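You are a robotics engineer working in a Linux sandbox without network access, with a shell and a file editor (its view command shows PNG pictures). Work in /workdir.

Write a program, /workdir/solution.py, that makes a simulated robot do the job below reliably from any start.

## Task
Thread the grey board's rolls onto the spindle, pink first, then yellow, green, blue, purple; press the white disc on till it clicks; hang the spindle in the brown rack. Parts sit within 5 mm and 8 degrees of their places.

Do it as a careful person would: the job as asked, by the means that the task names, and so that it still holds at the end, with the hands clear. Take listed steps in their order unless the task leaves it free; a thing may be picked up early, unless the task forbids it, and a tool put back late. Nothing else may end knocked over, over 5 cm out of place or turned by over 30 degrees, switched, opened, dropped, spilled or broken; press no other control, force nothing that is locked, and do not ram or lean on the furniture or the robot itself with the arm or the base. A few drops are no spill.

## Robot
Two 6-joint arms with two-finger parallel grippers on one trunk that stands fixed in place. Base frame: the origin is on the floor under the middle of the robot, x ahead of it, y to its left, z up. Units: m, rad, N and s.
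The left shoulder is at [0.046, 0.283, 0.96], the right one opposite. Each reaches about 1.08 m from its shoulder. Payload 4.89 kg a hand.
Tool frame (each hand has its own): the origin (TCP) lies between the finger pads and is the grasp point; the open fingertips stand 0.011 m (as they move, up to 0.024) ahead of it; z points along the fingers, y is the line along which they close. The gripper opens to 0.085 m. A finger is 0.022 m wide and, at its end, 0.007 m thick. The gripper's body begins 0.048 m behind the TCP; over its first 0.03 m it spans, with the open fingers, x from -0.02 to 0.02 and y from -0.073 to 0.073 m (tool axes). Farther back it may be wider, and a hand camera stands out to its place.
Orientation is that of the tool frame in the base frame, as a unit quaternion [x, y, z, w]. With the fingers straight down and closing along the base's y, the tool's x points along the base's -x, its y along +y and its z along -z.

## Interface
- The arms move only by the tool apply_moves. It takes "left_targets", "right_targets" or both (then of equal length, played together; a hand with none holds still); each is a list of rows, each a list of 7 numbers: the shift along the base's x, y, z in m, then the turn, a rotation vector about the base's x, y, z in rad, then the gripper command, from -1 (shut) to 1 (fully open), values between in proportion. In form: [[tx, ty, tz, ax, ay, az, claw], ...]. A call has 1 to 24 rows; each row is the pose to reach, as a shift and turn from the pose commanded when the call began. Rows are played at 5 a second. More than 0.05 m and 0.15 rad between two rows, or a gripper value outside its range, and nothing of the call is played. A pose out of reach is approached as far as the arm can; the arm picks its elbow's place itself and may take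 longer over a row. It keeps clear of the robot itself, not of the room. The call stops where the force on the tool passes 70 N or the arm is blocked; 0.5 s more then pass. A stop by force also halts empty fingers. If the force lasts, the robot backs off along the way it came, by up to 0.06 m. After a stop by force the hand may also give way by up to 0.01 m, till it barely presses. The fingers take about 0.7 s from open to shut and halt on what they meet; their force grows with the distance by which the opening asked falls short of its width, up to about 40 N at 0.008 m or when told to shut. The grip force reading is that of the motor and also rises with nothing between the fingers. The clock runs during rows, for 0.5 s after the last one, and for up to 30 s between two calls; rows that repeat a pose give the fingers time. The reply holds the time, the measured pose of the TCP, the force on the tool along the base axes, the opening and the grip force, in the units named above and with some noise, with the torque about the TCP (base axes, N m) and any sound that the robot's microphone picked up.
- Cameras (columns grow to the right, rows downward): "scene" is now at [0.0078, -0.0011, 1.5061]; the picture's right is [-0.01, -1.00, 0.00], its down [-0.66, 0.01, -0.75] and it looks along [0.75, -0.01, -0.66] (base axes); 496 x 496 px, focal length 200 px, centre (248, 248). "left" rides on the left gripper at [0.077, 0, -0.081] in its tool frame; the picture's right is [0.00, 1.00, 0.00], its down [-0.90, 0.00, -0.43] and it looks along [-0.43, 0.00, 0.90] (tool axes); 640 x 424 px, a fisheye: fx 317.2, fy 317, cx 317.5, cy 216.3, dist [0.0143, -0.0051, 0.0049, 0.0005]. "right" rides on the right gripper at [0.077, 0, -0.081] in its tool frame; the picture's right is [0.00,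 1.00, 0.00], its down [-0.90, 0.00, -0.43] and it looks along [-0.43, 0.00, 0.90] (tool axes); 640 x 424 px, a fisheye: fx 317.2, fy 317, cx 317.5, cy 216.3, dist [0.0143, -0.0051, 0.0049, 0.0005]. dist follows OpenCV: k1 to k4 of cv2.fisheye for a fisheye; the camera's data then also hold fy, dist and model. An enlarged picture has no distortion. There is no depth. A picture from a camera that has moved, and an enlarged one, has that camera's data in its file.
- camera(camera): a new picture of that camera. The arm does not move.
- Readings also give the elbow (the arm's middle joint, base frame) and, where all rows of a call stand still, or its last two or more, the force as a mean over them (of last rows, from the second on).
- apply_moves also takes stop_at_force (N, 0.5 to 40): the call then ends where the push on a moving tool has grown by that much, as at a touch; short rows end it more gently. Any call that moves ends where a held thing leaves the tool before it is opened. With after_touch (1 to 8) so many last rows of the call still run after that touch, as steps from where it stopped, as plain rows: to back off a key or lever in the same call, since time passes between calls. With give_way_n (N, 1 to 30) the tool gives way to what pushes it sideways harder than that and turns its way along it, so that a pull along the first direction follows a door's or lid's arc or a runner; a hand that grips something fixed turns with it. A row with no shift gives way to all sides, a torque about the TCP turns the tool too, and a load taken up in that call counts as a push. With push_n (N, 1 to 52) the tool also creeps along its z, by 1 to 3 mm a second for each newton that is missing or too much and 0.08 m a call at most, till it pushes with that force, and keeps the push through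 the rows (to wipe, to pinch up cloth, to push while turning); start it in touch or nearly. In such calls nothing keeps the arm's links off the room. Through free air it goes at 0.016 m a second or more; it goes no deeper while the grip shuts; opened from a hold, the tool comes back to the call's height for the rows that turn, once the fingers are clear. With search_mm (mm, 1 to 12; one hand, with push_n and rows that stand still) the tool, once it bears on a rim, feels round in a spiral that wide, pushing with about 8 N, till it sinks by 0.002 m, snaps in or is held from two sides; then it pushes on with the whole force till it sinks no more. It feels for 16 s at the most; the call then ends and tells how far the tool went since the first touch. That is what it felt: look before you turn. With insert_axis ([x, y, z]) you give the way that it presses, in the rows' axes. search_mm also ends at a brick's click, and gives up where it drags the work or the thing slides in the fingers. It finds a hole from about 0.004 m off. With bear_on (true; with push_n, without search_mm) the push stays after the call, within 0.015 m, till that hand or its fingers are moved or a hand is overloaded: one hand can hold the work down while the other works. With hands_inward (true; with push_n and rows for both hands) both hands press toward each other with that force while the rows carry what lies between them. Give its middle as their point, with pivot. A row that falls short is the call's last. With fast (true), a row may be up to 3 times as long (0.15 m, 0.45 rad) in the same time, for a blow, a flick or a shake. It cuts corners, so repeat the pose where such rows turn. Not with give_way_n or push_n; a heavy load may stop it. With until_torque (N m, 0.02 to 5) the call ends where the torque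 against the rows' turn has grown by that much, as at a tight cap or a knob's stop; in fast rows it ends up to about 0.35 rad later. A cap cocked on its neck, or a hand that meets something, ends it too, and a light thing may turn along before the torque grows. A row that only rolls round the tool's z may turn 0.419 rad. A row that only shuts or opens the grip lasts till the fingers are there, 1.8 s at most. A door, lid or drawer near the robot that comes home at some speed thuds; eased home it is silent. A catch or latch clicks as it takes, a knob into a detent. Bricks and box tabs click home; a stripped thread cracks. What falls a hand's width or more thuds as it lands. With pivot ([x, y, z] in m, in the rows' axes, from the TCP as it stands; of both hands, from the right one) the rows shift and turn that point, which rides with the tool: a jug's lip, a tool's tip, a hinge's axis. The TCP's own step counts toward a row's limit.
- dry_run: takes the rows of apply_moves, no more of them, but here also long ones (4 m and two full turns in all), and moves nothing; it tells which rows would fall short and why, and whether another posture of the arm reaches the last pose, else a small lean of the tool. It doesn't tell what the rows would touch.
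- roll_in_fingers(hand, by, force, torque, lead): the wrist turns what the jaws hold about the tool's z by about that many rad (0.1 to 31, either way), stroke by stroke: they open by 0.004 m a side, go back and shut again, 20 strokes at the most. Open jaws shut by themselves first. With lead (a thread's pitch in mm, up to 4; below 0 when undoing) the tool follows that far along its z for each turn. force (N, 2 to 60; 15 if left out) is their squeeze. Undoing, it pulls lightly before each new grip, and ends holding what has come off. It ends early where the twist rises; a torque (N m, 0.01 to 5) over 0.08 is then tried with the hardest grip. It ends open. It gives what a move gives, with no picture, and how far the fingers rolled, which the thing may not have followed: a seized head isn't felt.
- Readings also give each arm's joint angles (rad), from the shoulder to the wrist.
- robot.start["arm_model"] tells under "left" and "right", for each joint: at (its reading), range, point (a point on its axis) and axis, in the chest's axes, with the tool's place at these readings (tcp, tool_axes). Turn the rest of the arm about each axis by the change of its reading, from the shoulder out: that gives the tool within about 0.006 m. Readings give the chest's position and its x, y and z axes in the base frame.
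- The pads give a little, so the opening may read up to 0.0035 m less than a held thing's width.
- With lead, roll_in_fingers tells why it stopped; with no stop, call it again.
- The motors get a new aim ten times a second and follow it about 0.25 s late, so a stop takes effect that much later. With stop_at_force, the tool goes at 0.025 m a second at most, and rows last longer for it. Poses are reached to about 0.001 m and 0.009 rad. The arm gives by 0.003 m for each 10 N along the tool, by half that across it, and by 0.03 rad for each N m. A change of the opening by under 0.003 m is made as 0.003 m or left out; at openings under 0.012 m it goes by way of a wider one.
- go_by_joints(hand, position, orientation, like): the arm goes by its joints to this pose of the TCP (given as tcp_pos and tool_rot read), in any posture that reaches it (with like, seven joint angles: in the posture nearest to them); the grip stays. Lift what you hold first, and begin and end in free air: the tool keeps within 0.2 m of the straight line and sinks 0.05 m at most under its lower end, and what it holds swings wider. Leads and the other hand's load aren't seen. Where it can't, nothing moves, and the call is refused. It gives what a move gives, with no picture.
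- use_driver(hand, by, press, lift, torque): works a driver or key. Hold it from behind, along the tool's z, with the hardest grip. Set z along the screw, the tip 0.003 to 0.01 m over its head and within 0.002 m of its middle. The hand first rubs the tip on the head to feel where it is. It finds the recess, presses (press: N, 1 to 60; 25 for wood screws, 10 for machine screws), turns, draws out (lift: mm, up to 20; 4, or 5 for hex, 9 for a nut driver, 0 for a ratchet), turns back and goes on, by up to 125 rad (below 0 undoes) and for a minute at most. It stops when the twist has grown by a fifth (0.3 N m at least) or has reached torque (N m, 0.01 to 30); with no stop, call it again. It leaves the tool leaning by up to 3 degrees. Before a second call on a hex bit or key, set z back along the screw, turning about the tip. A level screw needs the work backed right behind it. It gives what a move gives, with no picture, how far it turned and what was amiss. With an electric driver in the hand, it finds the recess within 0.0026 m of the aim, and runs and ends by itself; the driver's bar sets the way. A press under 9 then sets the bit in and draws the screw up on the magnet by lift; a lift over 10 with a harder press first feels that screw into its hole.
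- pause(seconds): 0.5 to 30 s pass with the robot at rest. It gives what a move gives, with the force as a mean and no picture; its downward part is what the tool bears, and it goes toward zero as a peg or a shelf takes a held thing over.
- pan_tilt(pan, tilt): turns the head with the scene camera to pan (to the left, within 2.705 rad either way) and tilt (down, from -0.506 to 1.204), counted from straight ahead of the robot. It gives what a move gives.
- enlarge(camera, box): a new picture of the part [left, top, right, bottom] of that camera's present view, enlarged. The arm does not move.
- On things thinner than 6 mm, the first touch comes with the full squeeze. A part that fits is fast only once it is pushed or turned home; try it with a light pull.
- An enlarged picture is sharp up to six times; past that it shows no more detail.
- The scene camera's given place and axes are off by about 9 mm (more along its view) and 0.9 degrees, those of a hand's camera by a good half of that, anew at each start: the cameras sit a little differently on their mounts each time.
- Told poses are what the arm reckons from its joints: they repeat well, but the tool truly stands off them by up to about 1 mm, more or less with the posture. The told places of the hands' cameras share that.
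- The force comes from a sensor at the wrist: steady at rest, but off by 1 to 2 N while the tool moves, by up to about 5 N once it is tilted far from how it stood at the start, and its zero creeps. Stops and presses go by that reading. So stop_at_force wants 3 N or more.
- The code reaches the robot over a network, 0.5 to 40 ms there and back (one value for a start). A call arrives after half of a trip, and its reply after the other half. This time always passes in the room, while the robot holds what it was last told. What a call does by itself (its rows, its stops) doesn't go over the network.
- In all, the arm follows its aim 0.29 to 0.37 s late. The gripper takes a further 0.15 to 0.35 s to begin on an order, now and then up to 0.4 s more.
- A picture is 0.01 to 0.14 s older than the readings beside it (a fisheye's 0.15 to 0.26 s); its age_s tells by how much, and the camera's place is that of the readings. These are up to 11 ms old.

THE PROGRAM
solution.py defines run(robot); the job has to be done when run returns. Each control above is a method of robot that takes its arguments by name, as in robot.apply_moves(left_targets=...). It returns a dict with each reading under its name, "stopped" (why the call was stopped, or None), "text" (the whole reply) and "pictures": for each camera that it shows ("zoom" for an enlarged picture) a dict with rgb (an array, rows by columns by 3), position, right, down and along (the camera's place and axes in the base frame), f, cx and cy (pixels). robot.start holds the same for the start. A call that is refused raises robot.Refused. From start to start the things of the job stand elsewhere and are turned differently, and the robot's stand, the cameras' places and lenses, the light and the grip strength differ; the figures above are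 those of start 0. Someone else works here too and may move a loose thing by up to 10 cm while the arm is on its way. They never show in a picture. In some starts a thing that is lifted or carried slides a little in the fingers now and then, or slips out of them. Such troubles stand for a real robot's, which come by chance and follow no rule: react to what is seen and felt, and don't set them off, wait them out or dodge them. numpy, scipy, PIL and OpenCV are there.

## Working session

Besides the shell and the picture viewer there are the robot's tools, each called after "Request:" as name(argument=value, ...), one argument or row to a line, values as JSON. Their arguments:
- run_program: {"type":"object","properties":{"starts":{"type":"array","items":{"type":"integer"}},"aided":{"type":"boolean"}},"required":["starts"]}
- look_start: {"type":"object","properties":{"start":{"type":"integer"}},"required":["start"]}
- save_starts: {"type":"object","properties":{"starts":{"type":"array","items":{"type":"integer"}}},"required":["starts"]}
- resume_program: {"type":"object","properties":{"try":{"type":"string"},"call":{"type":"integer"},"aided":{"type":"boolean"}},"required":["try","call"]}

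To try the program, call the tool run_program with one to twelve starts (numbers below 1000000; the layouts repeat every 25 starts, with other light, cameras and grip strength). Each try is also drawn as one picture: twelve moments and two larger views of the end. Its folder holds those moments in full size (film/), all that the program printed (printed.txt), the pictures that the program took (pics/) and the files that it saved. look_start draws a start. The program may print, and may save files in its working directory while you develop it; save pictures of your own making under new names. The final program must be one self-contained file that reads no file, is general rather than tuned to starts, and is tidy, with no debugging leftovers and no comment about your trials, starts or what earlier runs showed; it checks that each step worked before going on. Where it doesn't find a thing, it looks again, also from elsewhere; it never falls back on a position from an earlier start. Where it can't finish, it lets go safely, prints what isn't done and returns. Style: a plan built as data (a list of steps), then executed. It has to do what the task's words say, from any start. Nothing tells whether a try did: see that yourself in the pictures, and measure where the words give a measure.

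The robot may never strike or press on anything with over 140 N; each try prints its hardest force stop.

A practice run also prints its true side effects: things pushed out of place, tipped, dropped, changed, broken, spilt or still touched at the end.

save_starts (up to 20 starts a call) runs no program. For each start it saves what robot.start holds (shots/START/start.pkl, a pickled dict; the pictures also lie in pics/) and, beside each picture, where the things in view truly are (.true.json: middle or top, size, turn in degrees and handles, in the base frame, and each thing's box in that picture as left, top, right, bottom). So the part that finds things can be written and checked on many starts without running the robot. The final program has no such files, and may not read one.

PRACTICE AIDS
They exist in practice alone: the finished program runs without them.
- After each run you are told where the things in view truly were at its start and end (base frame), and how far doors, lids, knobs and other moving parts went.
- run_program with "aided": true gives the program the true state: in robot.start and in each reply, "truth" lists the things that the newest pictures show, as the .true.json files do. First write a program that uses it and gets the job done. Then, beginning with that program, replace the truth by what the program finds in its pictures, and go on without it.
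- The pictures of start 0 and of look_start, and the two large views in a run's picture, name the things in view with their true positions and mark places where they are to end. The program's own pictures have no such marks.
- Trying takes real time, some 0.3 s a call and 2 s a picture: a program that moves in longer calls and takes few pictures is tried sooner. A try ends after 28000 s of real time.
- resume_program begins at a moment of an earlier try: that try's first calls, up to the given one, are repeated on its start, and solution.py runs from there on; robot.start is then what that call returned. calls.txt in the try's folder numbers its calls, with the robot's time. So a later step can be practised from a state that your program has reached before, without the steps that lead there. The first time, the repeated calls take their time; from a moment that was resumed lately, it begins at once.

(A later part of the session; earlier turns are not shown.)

View /tmp/a.png

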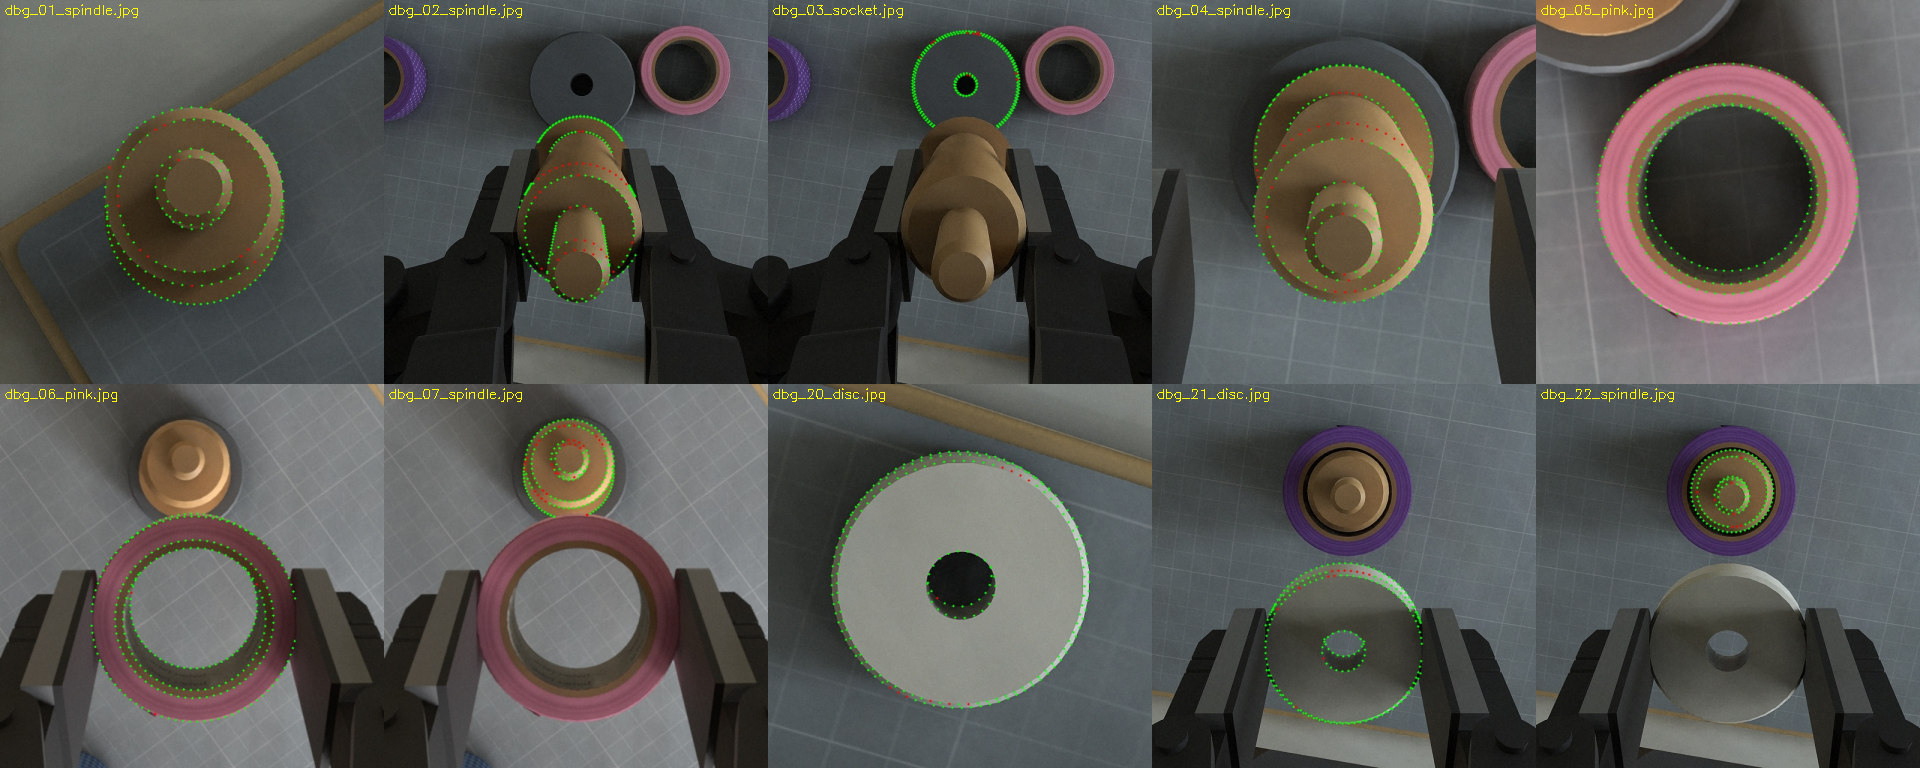

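```bash
cd /workdir; wc -l src/*; cat src/00_head* src/10_geometry* src/20_shapes*
```

```text
   13 src/00_head.py
  191 src/10_geometry.py
   44 src/20_shapes.py
  207 src/30_vision.py
  225 src/35_find.py
  110 src/40_arm.py
   87 src/50_hand.py
  196 src/60_plan.py
  212 src/70_job.py
   15 src/80_run.py
   90 src/90_debug.py
 1390 total
"""Threads five tape rolls onto a spindle, presses its end disc on and hangs it in the rack."""

import functools
import itertools
from dataclasses import dataclass

import cv2
import numpy as np
from scipy import ndimage
from scipy.spatial import ConvexHull
from scipy.spatial.transform import Rotation


# ---------------------------------------------------------------- frames

UP = np.array([0.0, 0.0, 1.0])
MM = 0.001


def unit(v):
    v = np.asarray(v, float)
    return v / (np.linalg.norm(v, axis=-1, keepdims=True) + 1e-12)


def turn(rotvec):
    return Rotation.from_rotvec(np.asarray(rotvec, float)).as_matrix()


def turn_between(a, b):
    """The smallest rotation that takes direction a to direction b."""
    return turn(unit(np.cross(a, b)) * angle_between(a, b))


def angle_between(a, b):
    return float(np.arctan2(np.linalg.norm(np.cross(a, b)), np.dot(a, b)))


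def rotvec_of(matrix):
    return Rotation.from_matrix(matrix).as_rotvec()


def frame(place=(0, 0, 0), axes=None):
    pose = np.eye(4)
    pose[:3, 3] = place
    if axes is not None:
        pose[:3, :3] = axes
    return pose


def frame_along(place, axis):
    """A frame at place whose z is axis."""
    axis = unit(axis)
    side = unit(np.cross([0, 1, 0] if abs(axis[1]) < 0.9 else [1, 0, 0], axis))
    return frame(place, np.column_stack([side, np.cross(axis, side), axis]))


def inverse(pose):
    return frame(-pose[:3, :3].T @ pose[:3, 3], pose[:3, :3].T)


def shifted(pose, shift):
    return frame(pose[:3, 3] + shift, pose[:3, :3])


def nudged(pose, step):
    """The pose shifted by step[:3] and turned about its own origin by step[3:]."""
    return frame(pose[:3, 3] + step[:3], turn(step[3:]) @ pose[:3, :3])


def to_world(pose, points):
    return np.asarray(points) @ pose[:3, :3].T + pose[:3, 3]


def to_local(pose, points):
    return (np.asarray(points) - pose[:3, 3]) @ pose[:3, :3]


def grid_points(low, high, step):
    return np.stack(np.meshgrid(*(np.arange(a, b + step / 2, step) for a, b in zip(low, high)), indexing="ij"), -1)


# ---------------------------------------------------------------- solids

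def outline_distance(u, v, corners):
    """Signed distance of the points (u, v) from a polygon, negative inside."""
    nearest = np.full(np.shape(u), np.inf)
    inside = np.zeros(np.shape(u), bool)
    for (au, av), (bu, bv) in zip(corners, np.roll(corners, -1, 0)):
        du, dv, eu, ev = u - au, v - av, bu - au, bv - av
        t = np.clip((du * eu + dv * ev) / (eu * eu + ev * ev), 0, 1)
        nearest = np.minimum(nearest, (du - t * eu) ** 2 + (dv - t * ev) ** 2)
        if ev:
            inside ^= ((av > v) != (bv > v)) & (du < dv * eu / ev)
    return np.where(inside, -1, 1) * np.sqrt(nearest)


def line_samples(a, b, step):
    a, b = np.asarray(a, float), np.asarray(b, float)
    count = max(1, round(np.linalg.norm(b - a) / step))
    points = a + (b - a) * ((np.arange(count) + 0.5) / count)[:, None]
    return points, np.tile(unit(b - a), (count, 1))


class Lathe:
    """A solid turned about z, from its (radius, z) outline in mm. A loose one has play on its thing."""

    def __init__(self, outline, tint=None, loose=False):
        self.outline, self.tint, self.loose = np.array(outline, float) * MM, tint, loose
        self.section = self.outline.copy()
        self.section[self.section[:, 0] == 0, 0] = -0.1
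        (_, low), (radius, high) = self.outline.min(axis=0), self.outline.max(axis=0)
        self.bounds = np.array([(-radius, -radius, low), (radius, radius, high)])

    def distance(self, p):
        return outline_distance(np.hypot(p[..., 0], p[..., 1]), p[..., 2], self.section)

    def edges(self, eye, step):
        """Points and tangents of the rims, and of the silhouette as seen from eye."""
        bearing, away = np.arctan2(eye[1], eye[0]), np.hypot(eye[0], eye[1])
        for (r, z), (next_r, next_z) in zip(self.outline, np.roll(self.outline, -1, 0)):
            if r == 0:
                continue
            a = np.linspace(0, 2 * np.pi, max(16, round(6.28 * r / step)), endpoint=False)
            yield (np.column_stack([r * np.cos(a), r * np.sin(a), np.full_like(a, z)]),
                   np.column_stack([-np.sin(a), np.cos(a), np.zeros_like(a)]))
            if r == next_r and next_z > z and away > 1.2 * r:
                for a in bearing + np.arccos(r / away) * np.array([-1, 1]):
                    x, y = r * np.cos(a), r * np.sin(a)
                    yield line_samples((x, y, z), (x, y, next_z), step)


class Prism:
    """A solid drawn along x between two ends, from its (y, z) outline in mm."""

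    def __init__(self, outline, ends, tint=None):
        self.outline, self.tint, self.loose = np.array(outline, float) * MM, tint, False
        self.ends = np.array(sorted(ends), float) * MM
        self.bounds = np.column_stack([self.ends, [self.outline.min(axis=0), self.outline.max(axis=0)]])

    def distance(self, p):
        across = outline_distance(p[..., 1], p[..., 2], self.outline)
        along = np.maximum(self.ends[0] - p[..., 0], p[..., 0] - self.ends[1])
        outside = np.hypot(np.maximum(across, 0), np.maximum(along, 0))
        return outside + np.minimum(np.maximum(across, along), 0)

    def edges(self, eye, step):
        for a, b in zip(self.outline, np.roll(self.outline, -1, 0)):
            yield line_samples((self.ends[0], *a), (self.ends[1], *a), step)
            for x in self.ends:
                yield line_samples((x, *a), (x, *b), step)


def block(x, y, z, tint=None):
    """A box from its ranges in mm."""
    return Prism([(y[0], z[0]), (y[1], z[0]), (y[1], z[1]), (y[0], z[1])], x, tint)


class Thing:
    """A rigid thing: its solids and where it is."""

    def __init__(self, name, solids, pose):
        self.name, self.solids, self.pose = name, solids, pose
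        corners = np.vstack([solid.bounds for solid in solids])
        self.bounds = np.array([corners.min(axis=0), corners.max(axis=0)])

    @property
    def place(self):
        return self.pose[:3, 3]

    @property
    def axis(self):
        return self.pose[:3, 2]

    @property
    def middle(self):
        return to_world(self.pose, self.bounds.mean(axis=0))

    def at(self, pose):
        return Thing(self.name, self.solids, pose)

    def flipped(self):
        """Turned end for end about its middle."""
        return self.at(self.pose @ frame(2 * self.bounds.mean(axis=0), turn((np.pi, 0, 0))))

    def point(self, height):
        """The point of its axis that far from its foot."""
        return self.place + height * self.axis

    def distance(self, points, within=np.inf):
        """Signed distance from its surface; beyond within it is only a lower bound."""
        local = to_local(self.pose, points)
        gaps = np.linalg.norm(local - np.clip(local, *self.bounds), axis=-1)
        near = gaps <= within
        if near.any():
            gaps[near] = np.min([solid.distance(local[near]) for solid in self.solids], axis=0)
        return gaps

    def edges(self, eye, step, loose=True):
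        local_eye = to_local(self.pose, eye)
        found = [e for solid in self.solids if loose or not solid.loose for e in solid.edges(local_eye, step)]
        points, tangents = (np.concatenate(part) for part in zip(*found))
        return to_world(self.pose, points), tangents @ self.pose[:3, :3].T


# ---------------------------------------------------------------- the things of the job (mm)

COLOURS = ("pink", "yellow", "green", "blue", "purple")

TINTS = {  # hue and its spread in degrees, then the ranges of saturation and of value beside the mat's 0.4
    "pink": (354, 13, (0.24, 0.6), (0.25, 9)),
    "yellow": (44, 7, (0.62, 9), (0.25, 9)),
    "green": (112, 24, (0.28, 9), (0.12, 9)),
    "blue": (216, 14, (0.28, 9), (0.15, 9)),
    "purple": (284, 22, (0.24, 9), (0.15, 9)),
    "beech": (33, 6, (0.36, 0.66), (0.24, 9)),
    "walnut": (25, 7, (0.28, 0.75), (0.06, 0.48)),
    "ivory": (0, 999, (-9, 0.27), (0.52, 9)),
    "grey": (0, 999, (-9, 0.25), (0.1, 0.42)),
}

ROLL_WIDTH, ROLL_RADIUS, BARREL_RADIUS, DISC_RADIUS = 15 * MM, 21.5 * MM, 13.5 * MM, 20 * MM
PIN_LENGTH, FLANGE_TOP, DISC_SEAT, SPINDLE_LENGTH = 11.8 * MM, 16 * MM, 94 * MM, 115 * MM
DISC_WIDTH, SOCKET_HEIGHT, HANG_HEIGHT, BOARD_THICKNESS = 9 * MM, 14 * MM, 46 * MM, 8.7 * MM


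def roll_shape(colour, lift=0):
    face = (14.9, 16.55, 21.5)
    return Lathe([(r, lift) for r in face] + [(r, lift + 15) for r in reversed(face)], colour, loose=lift > 0)


def disc_shape(lift=0):
    return Lathe([(5.25, lift), (20, lift), (20, lift + 7.9), (19.1, lift + 9), (5.25, lift + 9)], "ivory")


HALF_UPRIGHT = [(30, 12.3), (26, 41), (17.8, 65), (9, 65), (5.7, 58.6), (5.7, 41)]
UPRIGHT = HALF_UPRIGHT + [(-y, z) for y, z in reversed(HALF_UPRIGHT)]
SHAPES = {
    **{colour: [roll_shape(colour)] for colour in COLOURS},
    "disc": [disc_shape()],
    "socket": [Lathe([(5.5, 0), (26, 0), (26, 13), (25, 14), (5.5, 14)], "grey")],
    "spindle": [Lathe([(0, 0), (4, 0), (5, 1), (5, 11.8), (19.5, 11.8), (19.5, 16), (13.5, 16), (13.5, 92),
                       (11.4, 94), (5, 94), (5, 113.8), (3.9, 115), (0, 115)], "beech")],
    "rack": [block((-62.5, 62.5), (-36, 36), (0, 12.3), "walnut"),
             Prism(UPRIGHT, (47, 56.5), "walnut"), Prism(UPRIGHT, (-47, -56.5), "walnut")],
    "board": [block((-117.5, 117.5), (-290, 290), (-8.7, -1.3)), block((-113.5, 113.5), (-286, 286), (-1.3, 0))],
}
```

```bash
cd /workdir; cat src/30_vision* src/35_find*
```

```text
# ---------------------------------------------------------------- pictures

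class View:
    """One picture with its camera. The hand's calibration corrects the told place and axes."""

    def __init__(self, picture, tool_place, correction, opening, mat_colour=None):
        self.rgb = picture["rgb"]
        self.focal = np.array([picture["f"], picture.get("fy", picture["f"])], float)
        self.centre = np.array([picture["cx"], picture["cy"]], float)
        self.distortion = picture.get("dist")
        axes = turn(rotvec_of(np.column_stack([picture["right"], picture["down"], picture["along"]])))
        self.tool = frame(tool_place, axes @ CAMERA_MOUNT[:3, :3].T)
        self.told = self.tool @ CAMERA_MOUNT
        self.correction = correction
        self.fingers = Thing("fingers", finger_solids(opening), self.tool)
        self.pads = Thing("pads", pad_solids(opening), self.tool @ frame(axes=turn(UP * np.pi / 2)))
        self.mat_colour = np.full(3, 100.0) if mat_colour is None else mat_colour
        self._open = None
        self._blurred = {}

    @property
    def pose(self):
        return self.told @ frame(self.correction[:3], turn(self.correction[3:6]))

    @property
    def eye(self):
        return to_world(self.told, self.correction[:3])

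    def _bend(self, angle):
        return 1 + sum(k * angle ** (2 * i + 2) for i, k in enumerate(self.distortion))

    def project(self, points):
        p, focal = to_local(self.pose, points), self.focal * (1 + self.correction[6])
        if self.distortion is None:
            return p[..., :2] / np.maximum(p[..., 2:], 1e-4) * focal + self.centre
        off = np.hypot(p[..., :1], p[..., 1:2]) + 1e-12
        angle = np.arctan2(off, p[..., 2:])
        return p[..., :2] / off * angle * self._bend(angle) * focal + self.centre

    def shows(self, pixels, border=3):
        size = np.array(self.rgb.shape[1::-1])
        within = np.all((pixels > border) & (pixels < size - 1 - border), axis=-1)
        if self.distortion is not None:
            within &= np.linalg.norm(pixels - self.centre, axis=-1) < 1.05 * self.focal[0]
        return within

    def sees(self, pixels):
        """Which pixels lie in the picture and clear of the fingers."""
        if self._open is None:
            self._open = np.ones(self.rgb.shape[:2], np.uint8)
            for solid in self.fingers.solids:
                corners = np.vstack([points for points, _ in solid.edges(None, 4 * MM)])
                corners = to_world(self.tool, corners[corners[:, 2] > -0.07])
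                cv2.fillConvexPoly(self._open, cv2.convexHull(self.project(corners).astype(np.int32)), 0)
        return self.shows(pixels) & (sample(self._open, pixels) > 0)

    def unblocked(self, points, things):
        """Which points the camera sees past these things."""
        ahead = np.cumsum(np.linspace(0.7, 6, 36)) * MM
        probes = points[:, None] + unit(self.eye - points)[:, None] * ahead[:, None]
        free = np.ones(len(points), bool)
        for thing in things:
            free[free] = thing.distance(probes[free], 0).min(axis=1) > -0.15 * MM
        return free

    def tones(self, blur):
        """Brightness and two colour differences, on a scale that exposure hardly changes."""
        blur = round(2 ** (round(2 * np.log2(max(blur, 0.7))) / 2), 2)
        if blur not in self._blurred:
            smooth = cv2.GaussianBlur(self.rgb.astype(np.float32), (0, 0), blur)
            self._blurred[blur] = cv2.transform(np.log(smooth + 25), TONE_MIX)
        return self._blurred[blur], blur

    def balance(self, board):
        """Takes the board's grey mat as the measure of light and colour."""
        pixels = self.project(to_world(board.pose, grid_points((-0.1, -0.27, 0), (0.1, 0.27, 0), 6 * MM)))
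        pixels = pixels[self.sees(pixels)]
        if len(pixels) > 150:
            self.mat_colour = np.median(sample(self.rgb, pixels), axis=0)

    def likeness(self, tint):
        """For each pixel, from 0 to 1, how well it has that tint."""
        if tint == "hole":
            pits = cv2.morphologyEx(self.tones(1)[0][..., 0], cv2.MORPH_BLACKHAT, np.ones((21, 21), np.uint8))
            return np.clip(pits / 0.25 - 0.2, 0, 1)
        balanced = cv2.GaussianBlur(self.rgb, (0, 0), 0.7) * (0.4 / (self.mat_colour + 1))
        hue, saturation, value = cv2.split(cv2.cvtColor(balanced.astype(np.float32), cv2.COLOR_RGB2HSV))
        wanted, spread, *ranges = TINTS[tint]
        likeness = np.exp(-(((hue - wanted + 180) % 360 - 180) / spread) ** 4 / 2)
        for level, (low, high) in zip((saturation, value), ranges):
            likeness *= np.clip(0.5 + np.minimum(level - low, high - level) / 0.1, 0, 1)
        return likeness


TONE_MIX = np.array([[0.33, 0.34, 0.33], [0.8, -0.8, 0], [0.4, 0.4, -0.8]], np.float32)


def sample(image, pixels):
    pixels = np.asarray(pixels, np.float32)
    flat = pixels.reshape(-1, 2)
    flat = np.pad(flat, ((0, -len(flat) % 256), (0, 0))).reshape(-1, 256, 2)
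    values = cv2.remap(image, flat, None, cv2.INTER_LINEAR, borderMode=cv2.BORDER_REPLICATE)
    values = values.reshape(-1, *image.shape[2:])[:pixels.size // 2]
    return values.reshape(pixels.shape[:-1] + image.shape[2:])


# ---------------------------------------------------------------- fitting shapes to edges

FAINT_EDGE = 0.06


class Outline:
    """The edges of a thing that one view shows, kept in the thing's own frame."""

    def __init__(self, thing, view, others=()):
        self.view = view
        others = [] if thing is view.pads else [*others, view.fingers]
        self.pixel = np.linalg.norm(view.eye - thing.middle) / view.focal[0]
        points, tangents = thing.edges(view.eye, max(1.5 * MM, 4 * self.pixel), loose=False)
        keep = view.shows(view.project(points))
        keep &= np.abs(np.sum(unit(points - view.eye) * tangents, axis=1)) < 0.97
        keep[keep] = view.unblocked(points[keep], [thing, *others])
        self.points = to_local(thing.pose, points[keep])
        self.tangents = tangents[keep] @ thing.pose[:3, :3]

    def trace(self, pose):
        """The edge points, their pixels, the direction across the edge, and how far a shift moves it."""
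        tiny = 1e-5
        points = to_world(pose, self.points)
        pixels = self.view.project(points)
        slopes = np.stack([self.view.project(points + tiny * e) - pixels for e in np.eye(3)], -1) / tiny
        across = unit(np.einsum("nij,nj->ni", slopes, self.tangents @ pose[:3, :3].T))[:, ::-1] * [1, -1]
        return points, pixels, across, np.einsum("ni,nij->nj", across, slopes)

    def votes(self, pose, shifts, blur):
        """For each shift of the thing, how much of its outline then lies on an edge."""
        points, _, across, _ = self.trace(pose)
        image, blur = self.view.tones(blur / self.pixel)
        pixels = self.view.project(points + shifts[:, None])
        contrast = np.linalg.norm(sample(image, pixels + blur * across) - sample(image, pixels - blur * across), axis=-1)
        return np.sum(contrast / (contrast + 2 * FAINT_EDGE), axis=1)

    def match(self, pose, reach):
        """Looks across each edge, up to reach, for the picture's own edge."""
        points, pixels, across, answer = self.trace(pose)
        span = max(reach / self.pixel, 1.5)
        image, blur = self.view.tones(min(span / 3, 4))
        count = int(np.ceil(span / (0.7 * blur)))
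        offsets = np.arange(-count - 3, count + 4) * 0.7 * blur
        spots = pixels[:, None] + offsets[:, None] * across[:, None]
        along = across[:, None, ::-1] * [1, -1]
        profile = sum(sample(image, spots + k * 1.5 * blur * along) for k in (-1, 0, 1)) / 3
        contrast = np.linalg.norm(profile[:, 4:] - profile[:, :-4], axis=-1)
        before, here, after = contrast[:, :-2], contrast[:, 1:-1], contrast[:, 2:]
        strength = np.where((here >= before) & (here > after), here / (here + FAINT_EDGE), 0) ** 2
        offsets = offsets[3:-3] + 0.35 * blur * (after - before) / np.maximum(
            2 * here - before - after, 1e-6).clip(min=np.abs(after - before))
        merit = strength * np.exp(-(offsets / span) ** 2)
        best = np.arange(len(points)), merit.argmax(axis=1)
        zoom = np.sum(across * (pixels - self.view.centre), axis=1)
        return Match(points, answer, zoom, offsets[best], merit[best], span)


@dataclass
class Match:
    points: np.ndarray
    answer: np.ndarray   # pixels across the edge for each metre that the point shifts
    zoom: np.ndarray     # the same for a change of the focal length by its own size
    miss: np.ndarray     # pixels to the picture's edge
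    merit: np.ndarray    # 0 where there is no edge, 1 on a strong one
    span: float          # the reach in pixels

    def pose_rows(self, origin):
        return np.hstack([self.answer, np.cross(self.points - origin, self.answer)])

    def equations(self, rows):
        weighted = rows.T * self.merit / self.span ** 2
        return weighted @ rows, weighted @ self.miss


def outlines_of(thing, views, others=()):
    outlines = (Outline(thing, view, others) for view in views)
    return [outline for outline in outlines if len(outline.points) >= 12]


def support(thing, outlines, reach=0.5 * MM):
    """The share of a thing's outline that lies on edges."""
    merits = [outline.match(thing.pose, reach).merit for outline in outlines]
    return float(np.concatenate(merits).mean()) if merits else 0.0


def refine(thing, outlines, slack, reaches):
    """Moves a thing onto the edges in its views; slack is how far each of its six ways may give."""
    pose, gone = thing.pose.copy(), np.zeros(6)
    prior = 1 / np.square(slack)
    for reach in reaches:
        normal, pull = np.diag(prior), -prior * gone
        for outline in outlines:
            match = outline.match(pose, reach * MM)
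            more_normal, more_pull = match.equations(match.pose_rows(pose[:3, 3]))
            normal, pull = normal + more_normal, pull + more_pull
        step = np.linalg.solve(normal, pull)
        gone += step
        pose = nudged(pose, step)
    return thing.at(pose)


# ---------------------------------------------------------------- calibrating the hand cameras

FREE = np.array([10 * MM] * 3 + [0.3] * 3)
LEVEL = np.array([10 * MM] * 3 + [1e-4, 1e-4, 0.3])
RESTING = np.array([10 * MM, 10 * MM, 0.1 * MM, 0.003, 0.003, 0.3])
SETTLING = np.array([MM] * 3 + [0.03] * 3)
CAMERA_SLACK = np.array([4 * MM, 4 * MM, 7 * MM, 0.006, 0.006, 0.006, 0.003])


def calibrate_on_pads(views):
    """Finds the shift of one hand's camera that puts its own finger pads where they show."""
    for spread, step, blur in ((12 * MM, 1.5 * MM, 0.8 * MM), (1.5 * MM, 0.5 * MM, 0.3 * MM)):
        shifts = grid_points([-spread] * 3, [spread] * 3, step).reshape(-1, 3) * [1, 1, 1.8]
        votes = sum(Outline(view.pads, view).votes(view.pads.pose, -shifts @ view.told[:3, :3].T, blur)
                    for view in views)
        views[0].correction[:3] += shifts[votes.argmax()]


def calibrate(views, things, reaches):
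    """Fits the things' poses and the cameras' corrections to all the views at once."""
    cameras = list({id(view.correction): view.correction for view in views}.values())
    poses = 6 * len(things)
    slack = np.concatenate([LEVEL if thing.axis[2] > 0.99999 else FREE for thing in things]
                           + [CAMERA_SLACK] * len(cameras))
    outlines = [(i, outline) for i, thing in enumerate(things)
                for outline in outlines_of(thing, views, things[:i] + things[i + 1:])]
    outlines += [(None, outline) for view in views for outline in outlines_of(view.pads, [view])]
    for reach in reaches:
        normal = np.diag(1 / slack ** 2)
        pull = -normal @ np.concatenate([np.zeros(poses), *cameras])
        for i, outline in outlines:
            view = outline.view
            match = outline.match(view.pads.pose, 0.6 * MM) if i is None else outline.match(things[i].pose, reach * MM)
            rows = np.zeros((len(match.points), len(slack)))
            if i is not None:
                rows[:, 6 * i:6 * i + 6] = match.pose_rows(things[i].place)
            first = poses + 7 * [camera is view.correction for camera in cameras].index(True)
            rows[:, first:first + 6] = -match.pose_rows(view.eye) @ np.kron(np.eye(2), view.told[:3, :3])
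            rows[:, first + 6] = match.zoom
            more_normal, more_pull = match.equations(rows)
            normal, pull = normal + more_normal, pull + more_pull
        step = np.linalg.solve(normal, pull)
        for thing, part in zip(things, step[:poses].reshape(-1, 6)):
            thing.pose = nudged(thing.pose, part)
        for correction, part in zip(cameras, step[poses:].reshape(-1, 7)):
            correction += part


# ---------------------------------------------------------------- finding things

SURE = 0.3             # the support from edges that shows a thing to be there
DESK_HEIGHT = 0.75     # where the search for the board starts; the fit measures it


def gathered(views, images, points):
    """The mean, over the views that see each point, of their images there."""
    total, count = np.zeros(points.shape[:-1], np.float32), np.full(points.shape[:-1], 0.3, np.float32)
    for view, image in zip(views, images):
        pixels = view.project(points)
        seen = view.sees(pixels)
        total += seen * sample(image, pixels)
        count += seen
    return total / count


def find_board(views):
    """The grey oblong, darker than the desk and bluer than the floor."""
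    step, height = 4 * MM, DESK_HEIGHT + BOARD_THICKNESS
    grid = grid_points((0.35, -0.8, height), (1.35, 0.8, height), step)[:, :, 0]
    paleness = [view.tones(1)[0] @ np.float32([1, 0, 2.5]) for view in views]
    plan = gathered(views, [np.clip(image - np.median(image), -0.5, 0.5) for image in paleness], grid)
    offsets = grid_points((-0.34, -0.34, 0), (0.34, 0.34, 0), step)[:, :, 0]
    best, board = 0.2, None
    for yaw in np.radians(np.arange(-90, 90, 3)):
        x, y, _ = (offsets @ turn(UP * yaw)).transpose(2, 0, 1)
        sides = [(way * x - 0.114, np.abs(y) < 0.27) for way in (-1, 1)]
        sides += [(way * y - 0.286, np.abs(x) < 0.1) for way in (-1, 1)]
        kernels = [np.sign(beyond) * (np.abs(beyond) < 0.03) * beside for beyond, beside in sides]
        steps = [cv2.filter2D(plan, -1, np.float32(2 * kernel / np.abs(kernel).sum())) for kernel in kernels]
        response = np.min(steps, axis=0) + np.mean(steps, axis=0)
        peak = np.unravel_index(response.argmax(), response.shape)
        if response[peak] > best:
            best, board = response[peak], Thing("board", SHAPES["board"], frame(grid[peak], turn(UP * yaw)))
    return board


def ground_height(board, points):
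    """The height of the board or of the desk under the points."""
    beyond = np.any(np.abs(to_local(board.pose, points)[..., :2]) > board.bounds[1, :2], axis=-1)
    return board.place[2] - BOARD_THICKNESS * beyond


def settled(thing, board):
    """An upright thing as it would rest there: level, or leaning over the board's edge."""
    foot = grid_points(thing.bounds[0] * [1, 1, 0], thing.bounds[1] * [1, 1, 0], MM).reshape(-1, 3)
    foot = foot[thing.at(np.eye(4)).distance(foot) < 0.1 * MM]
    middle, half = thing.middle, thing.bounds[1, 2] / 2
    level = turn_between(thing.axis, UP) @ thing.pose[:3, :3]
    pose = frame(middle, level)
    for _ in range(3):
        spots = to_world(pose, foot)
        heights = ground_height(board, spots)
        normal, height = UP, heights.max()
        if np.ptp(heights) > 0:
            hull = ConvexHull(np.column_stack([(spots - middle)[:, :2], heights]), qhull_options="QJ")
            facets = hull.equations[hull.equations[:, 2] > 0.5]
            under = facets[np.argmax(facets[:, 3] / facets[:, 2])]
            normal, height = under[:3], -under[3] / under[2]
        middle[2] = height + half / normal[2]
        pose = frame(middle - half * normal, turn_between(UP, normal) @ level)
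    return thing.at(pose)


def stencils(thing):
    """For each tint of a thing: points about its middle, weighted + where it shows and - beside that."""
    spots = np.random.default_rng(0).uniform(thing.bounds[0] - 7 * MM, thing.bounds[1] + 7 * MM, (40000, 3))
    radius, top = np.hypot(spots[:, 0], spots[:, 1]), np.abs(spots[:, 2] - thing.bounds[1, 2]) < 1.5 * MM
    masks = {}
    for tint in dict.fromkeys(solid.tint for solid in thing.solids):
        gap = np.min([solid.distance(spots) for solid in thing.solids if solid.tint == tint], axis=0)
        masks[tint] = gap < 0, (gap > 2 * MM) & (gap < 7 * MM) & (spots[:, 2] > 0)
    if thing.name in ("disc", "socket"):
        masks["hole"] = top & (radius < 4 * MM), top & (radius > 8 * MM) & (radius < 17 * MM)
    found = {}
    for tint, (inside, beside) in masks.items():
        inside, beside = spots[inside][:150], spots[beside][:200]
        weights = [1 / len(inside)] * len(inside) + [-1 / len(beside)] * len(beside)
        found[tint] = np.vstack([inside, beside]) - thing.bounds.mean(axis=0), np.array(weights)
    return found


def seeds(views, images, patterns, grid, count):
    """The places in a level grid where a thing's tints look most like it."""
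    step, response = grid[1, 0, 0] - grid[0, 0, 0], 0
    for tint, (points, weights) in patterns.items():
        spun = np.vstack([points @ turn(UP * angle) for angle in np.arange(0, 6.28, 0.2)])
        bins = (np.arange(-30, 32) - 0.5) * step
        kernel = np.histogram2d(spun[:, 0], spun[:, 1], bins, weights=np.resize(weights, len(spun)))[0]
        response += cv2.filter2D(gathered(views, images[tint], grid), -1, np.float32(kernel))
    peaks = (response == ndimage.maximum_filter(response, round(0.05 / step))) & (response > 0.35 * response.max())
    return grid[peaks][np.argsort(-response[peaks])[:count]]


def match_tints(thing, views, images, patterns, ground):
    """Upright and on its side: the poses near a spot of ground where the thing's tints match best."""
    random, step, size = np.random.default_rng(0), 2.5 * MM, np.ptp(thing.bounds, axis=0).max()
    wide = 0.8 * size + 0.01
    low = ground - (wide, wide, 0.02)
    voxels = grid_points(low, ground + (wide, wide, size + 0.01), step)
    volumes = {tint: gathered(views, images[tint], voxels) for tint in patterns}
    rests = [(np.eye(3), thing.bounds[1, 2] / 2, 0), (turn((np.pi / 2, 0, 0)), thing.bounds[1, 0], 1)]
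    for axes, height, free in rests[:1] if thing.name in ("socket", "rack") else rests:
        scatter = np.array([0.25 * size, 0.25 * size, free * 4 * MM, free * 0.1, free * 0.1, 3])
        places, turns = ground + [height * UP], Rotation.from_matrix([axes])
        for count in (1500,) + (300,) * 9:
            noise, parents = random.normal(size=(count, 6)) * scatter, random.integers(len(places), size=count)
            places = places[parents] + noise[:, :3]
            turns = Rotation.from_rotvec(noise[:, 3:] * UP) * turns[parents]
            turns = Rotation.from_rotvec(noise[:, 3:] * (1 - UP)) * turns
            scores = 0
            for tint, (points, weights) in patterns.items():
                spots = (points @ turns.as_matrix().transpose(0, 2, 1) + places[:, None] - low) / step
                scores += ndimage.map_coordinates(volumes[tint], spots.transpose(2, 0, 1), order=1) @ weights
            keep = np.argsort(-scores)[:12]
            places, turns, score = places[keep], turns[keep], scores[keep[0]] / len(patterns)
            scatter = 0.75 * np.minimum(scatter, [0.07 * size, 0.07 * size, 1, 1, 1, 0.25])
        yield score, thing.at(frame(places[0], turns[0].as_matrix()) @ frame(-thing.bounds.mean(axis=0)))


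def guesses(thing, board):
    """The poses from which to fit a thing whose tints matched, each with its slack."""
    if thing.axis[2] < 0.99:
        return [(thing, FREE), (thing.flipped(), FREE)]
    found = []
    for shift in (0, 5 * MM, -5 * MM):
        resting = settled(thing.at(shifted(thing.pose, shift * (1 - UP))), board)
        if all(angle_between(resting.axis, other.axis) > 0.08 for other, _ in found):
            found.append((resting, RESTING))
    return found


def fit_edges(thing, views, others, slack, spread):
    """The thing moved onto its edges from up to spread away, and their support."""
    outlines = outlines_of(thing, views, others)
    if not outlines:
        return thing, 0.0
    shifts = grid_points([-spread] * 3, [spread] * 3, spread / 5).reshape(-1, 3)
    shifts = shifts[np.all(np.abs(shifts) < 2 * slack[:3], axis=1)]
    votes = sum(outline.votes(thing.pose, shifts, spread / 7) for outline in outlines)
    thing = refine(thing.at(shifted(thing.pose, shifts[votes.argmax()])), outlines, slack, (3, 2.5, 2, 2, 1.5))
    outlines = outlines_of(thing, views, others)
    thing = refine(thing, outlines, np.maximum(slack, SETTLING), (1.5, 1, 1, 0.7, 0.5, 0.5, 0.3, 0.3))
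    return thing, support(thing, outlines)


def search(thing, views, board, others, margin):
    """Looks for a thing on the board and up to margin beyond it; None if it isn't there."""
    patterns = stencils(thing)
    images = {tint: [view.likeness(tint) for view in views] for tint in patterns}
    reach = np.abs(board.pose[:3, :3]) @ (board.bounds[1] + (margin, margin, 0))
    grid = grid_points(board.place - reach, board.place + reach, 2.5 * MM)[:, :, 0]
    lift = min(thing.bounds[1, 2], 14 * MM) * UP
    grid[..., 2] = ndimage.uniform_filter(ground_height(board, grid), 15)
    matches = [match for seed in seeds(views, images, patterns, grid + lift, 6)
               if all(other.distance(seed[None])[0] > 0 for other in others)
               for match in match_tints(thing, views, images, patterns, seed - lift)]
    matches.sort(key=lambda match: -match[0])
    fits = [(score, *fit_edges(guess, views, others, slack, 10 * MM))
            for score, rough in matches[:5] if score > 0.55 * matches[0][0]
            for guess, slack in guesses(rough, board)]
    fits = [(held * score ** 0.25, fit) for score, fit, held in fits if score > 0.1 and held > SURE]
    return max(fits, key=lambda fit: fit[0])[1] if fits else None


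def track(thing, views, others, spread=5 * MM, turns=()):
    """The thing fitted near where it was, also from the given turns about its middle; None if it is gone."""
    best, held = fit_edges(thing, views, others, FREE, spread)
    for rotvec in turns if held < 1.4 * SURE else ():
        about = frame(thing.middle) @ frame(axes=turn(rotvec)) @ frame(-thing.middle)
        other, more = fit_edges(thing.at(about @ thing.pose), views, others, FREE, 2 * spread)
        if more > held:
            best, held = other, more
    return best if held > SURE else None
```

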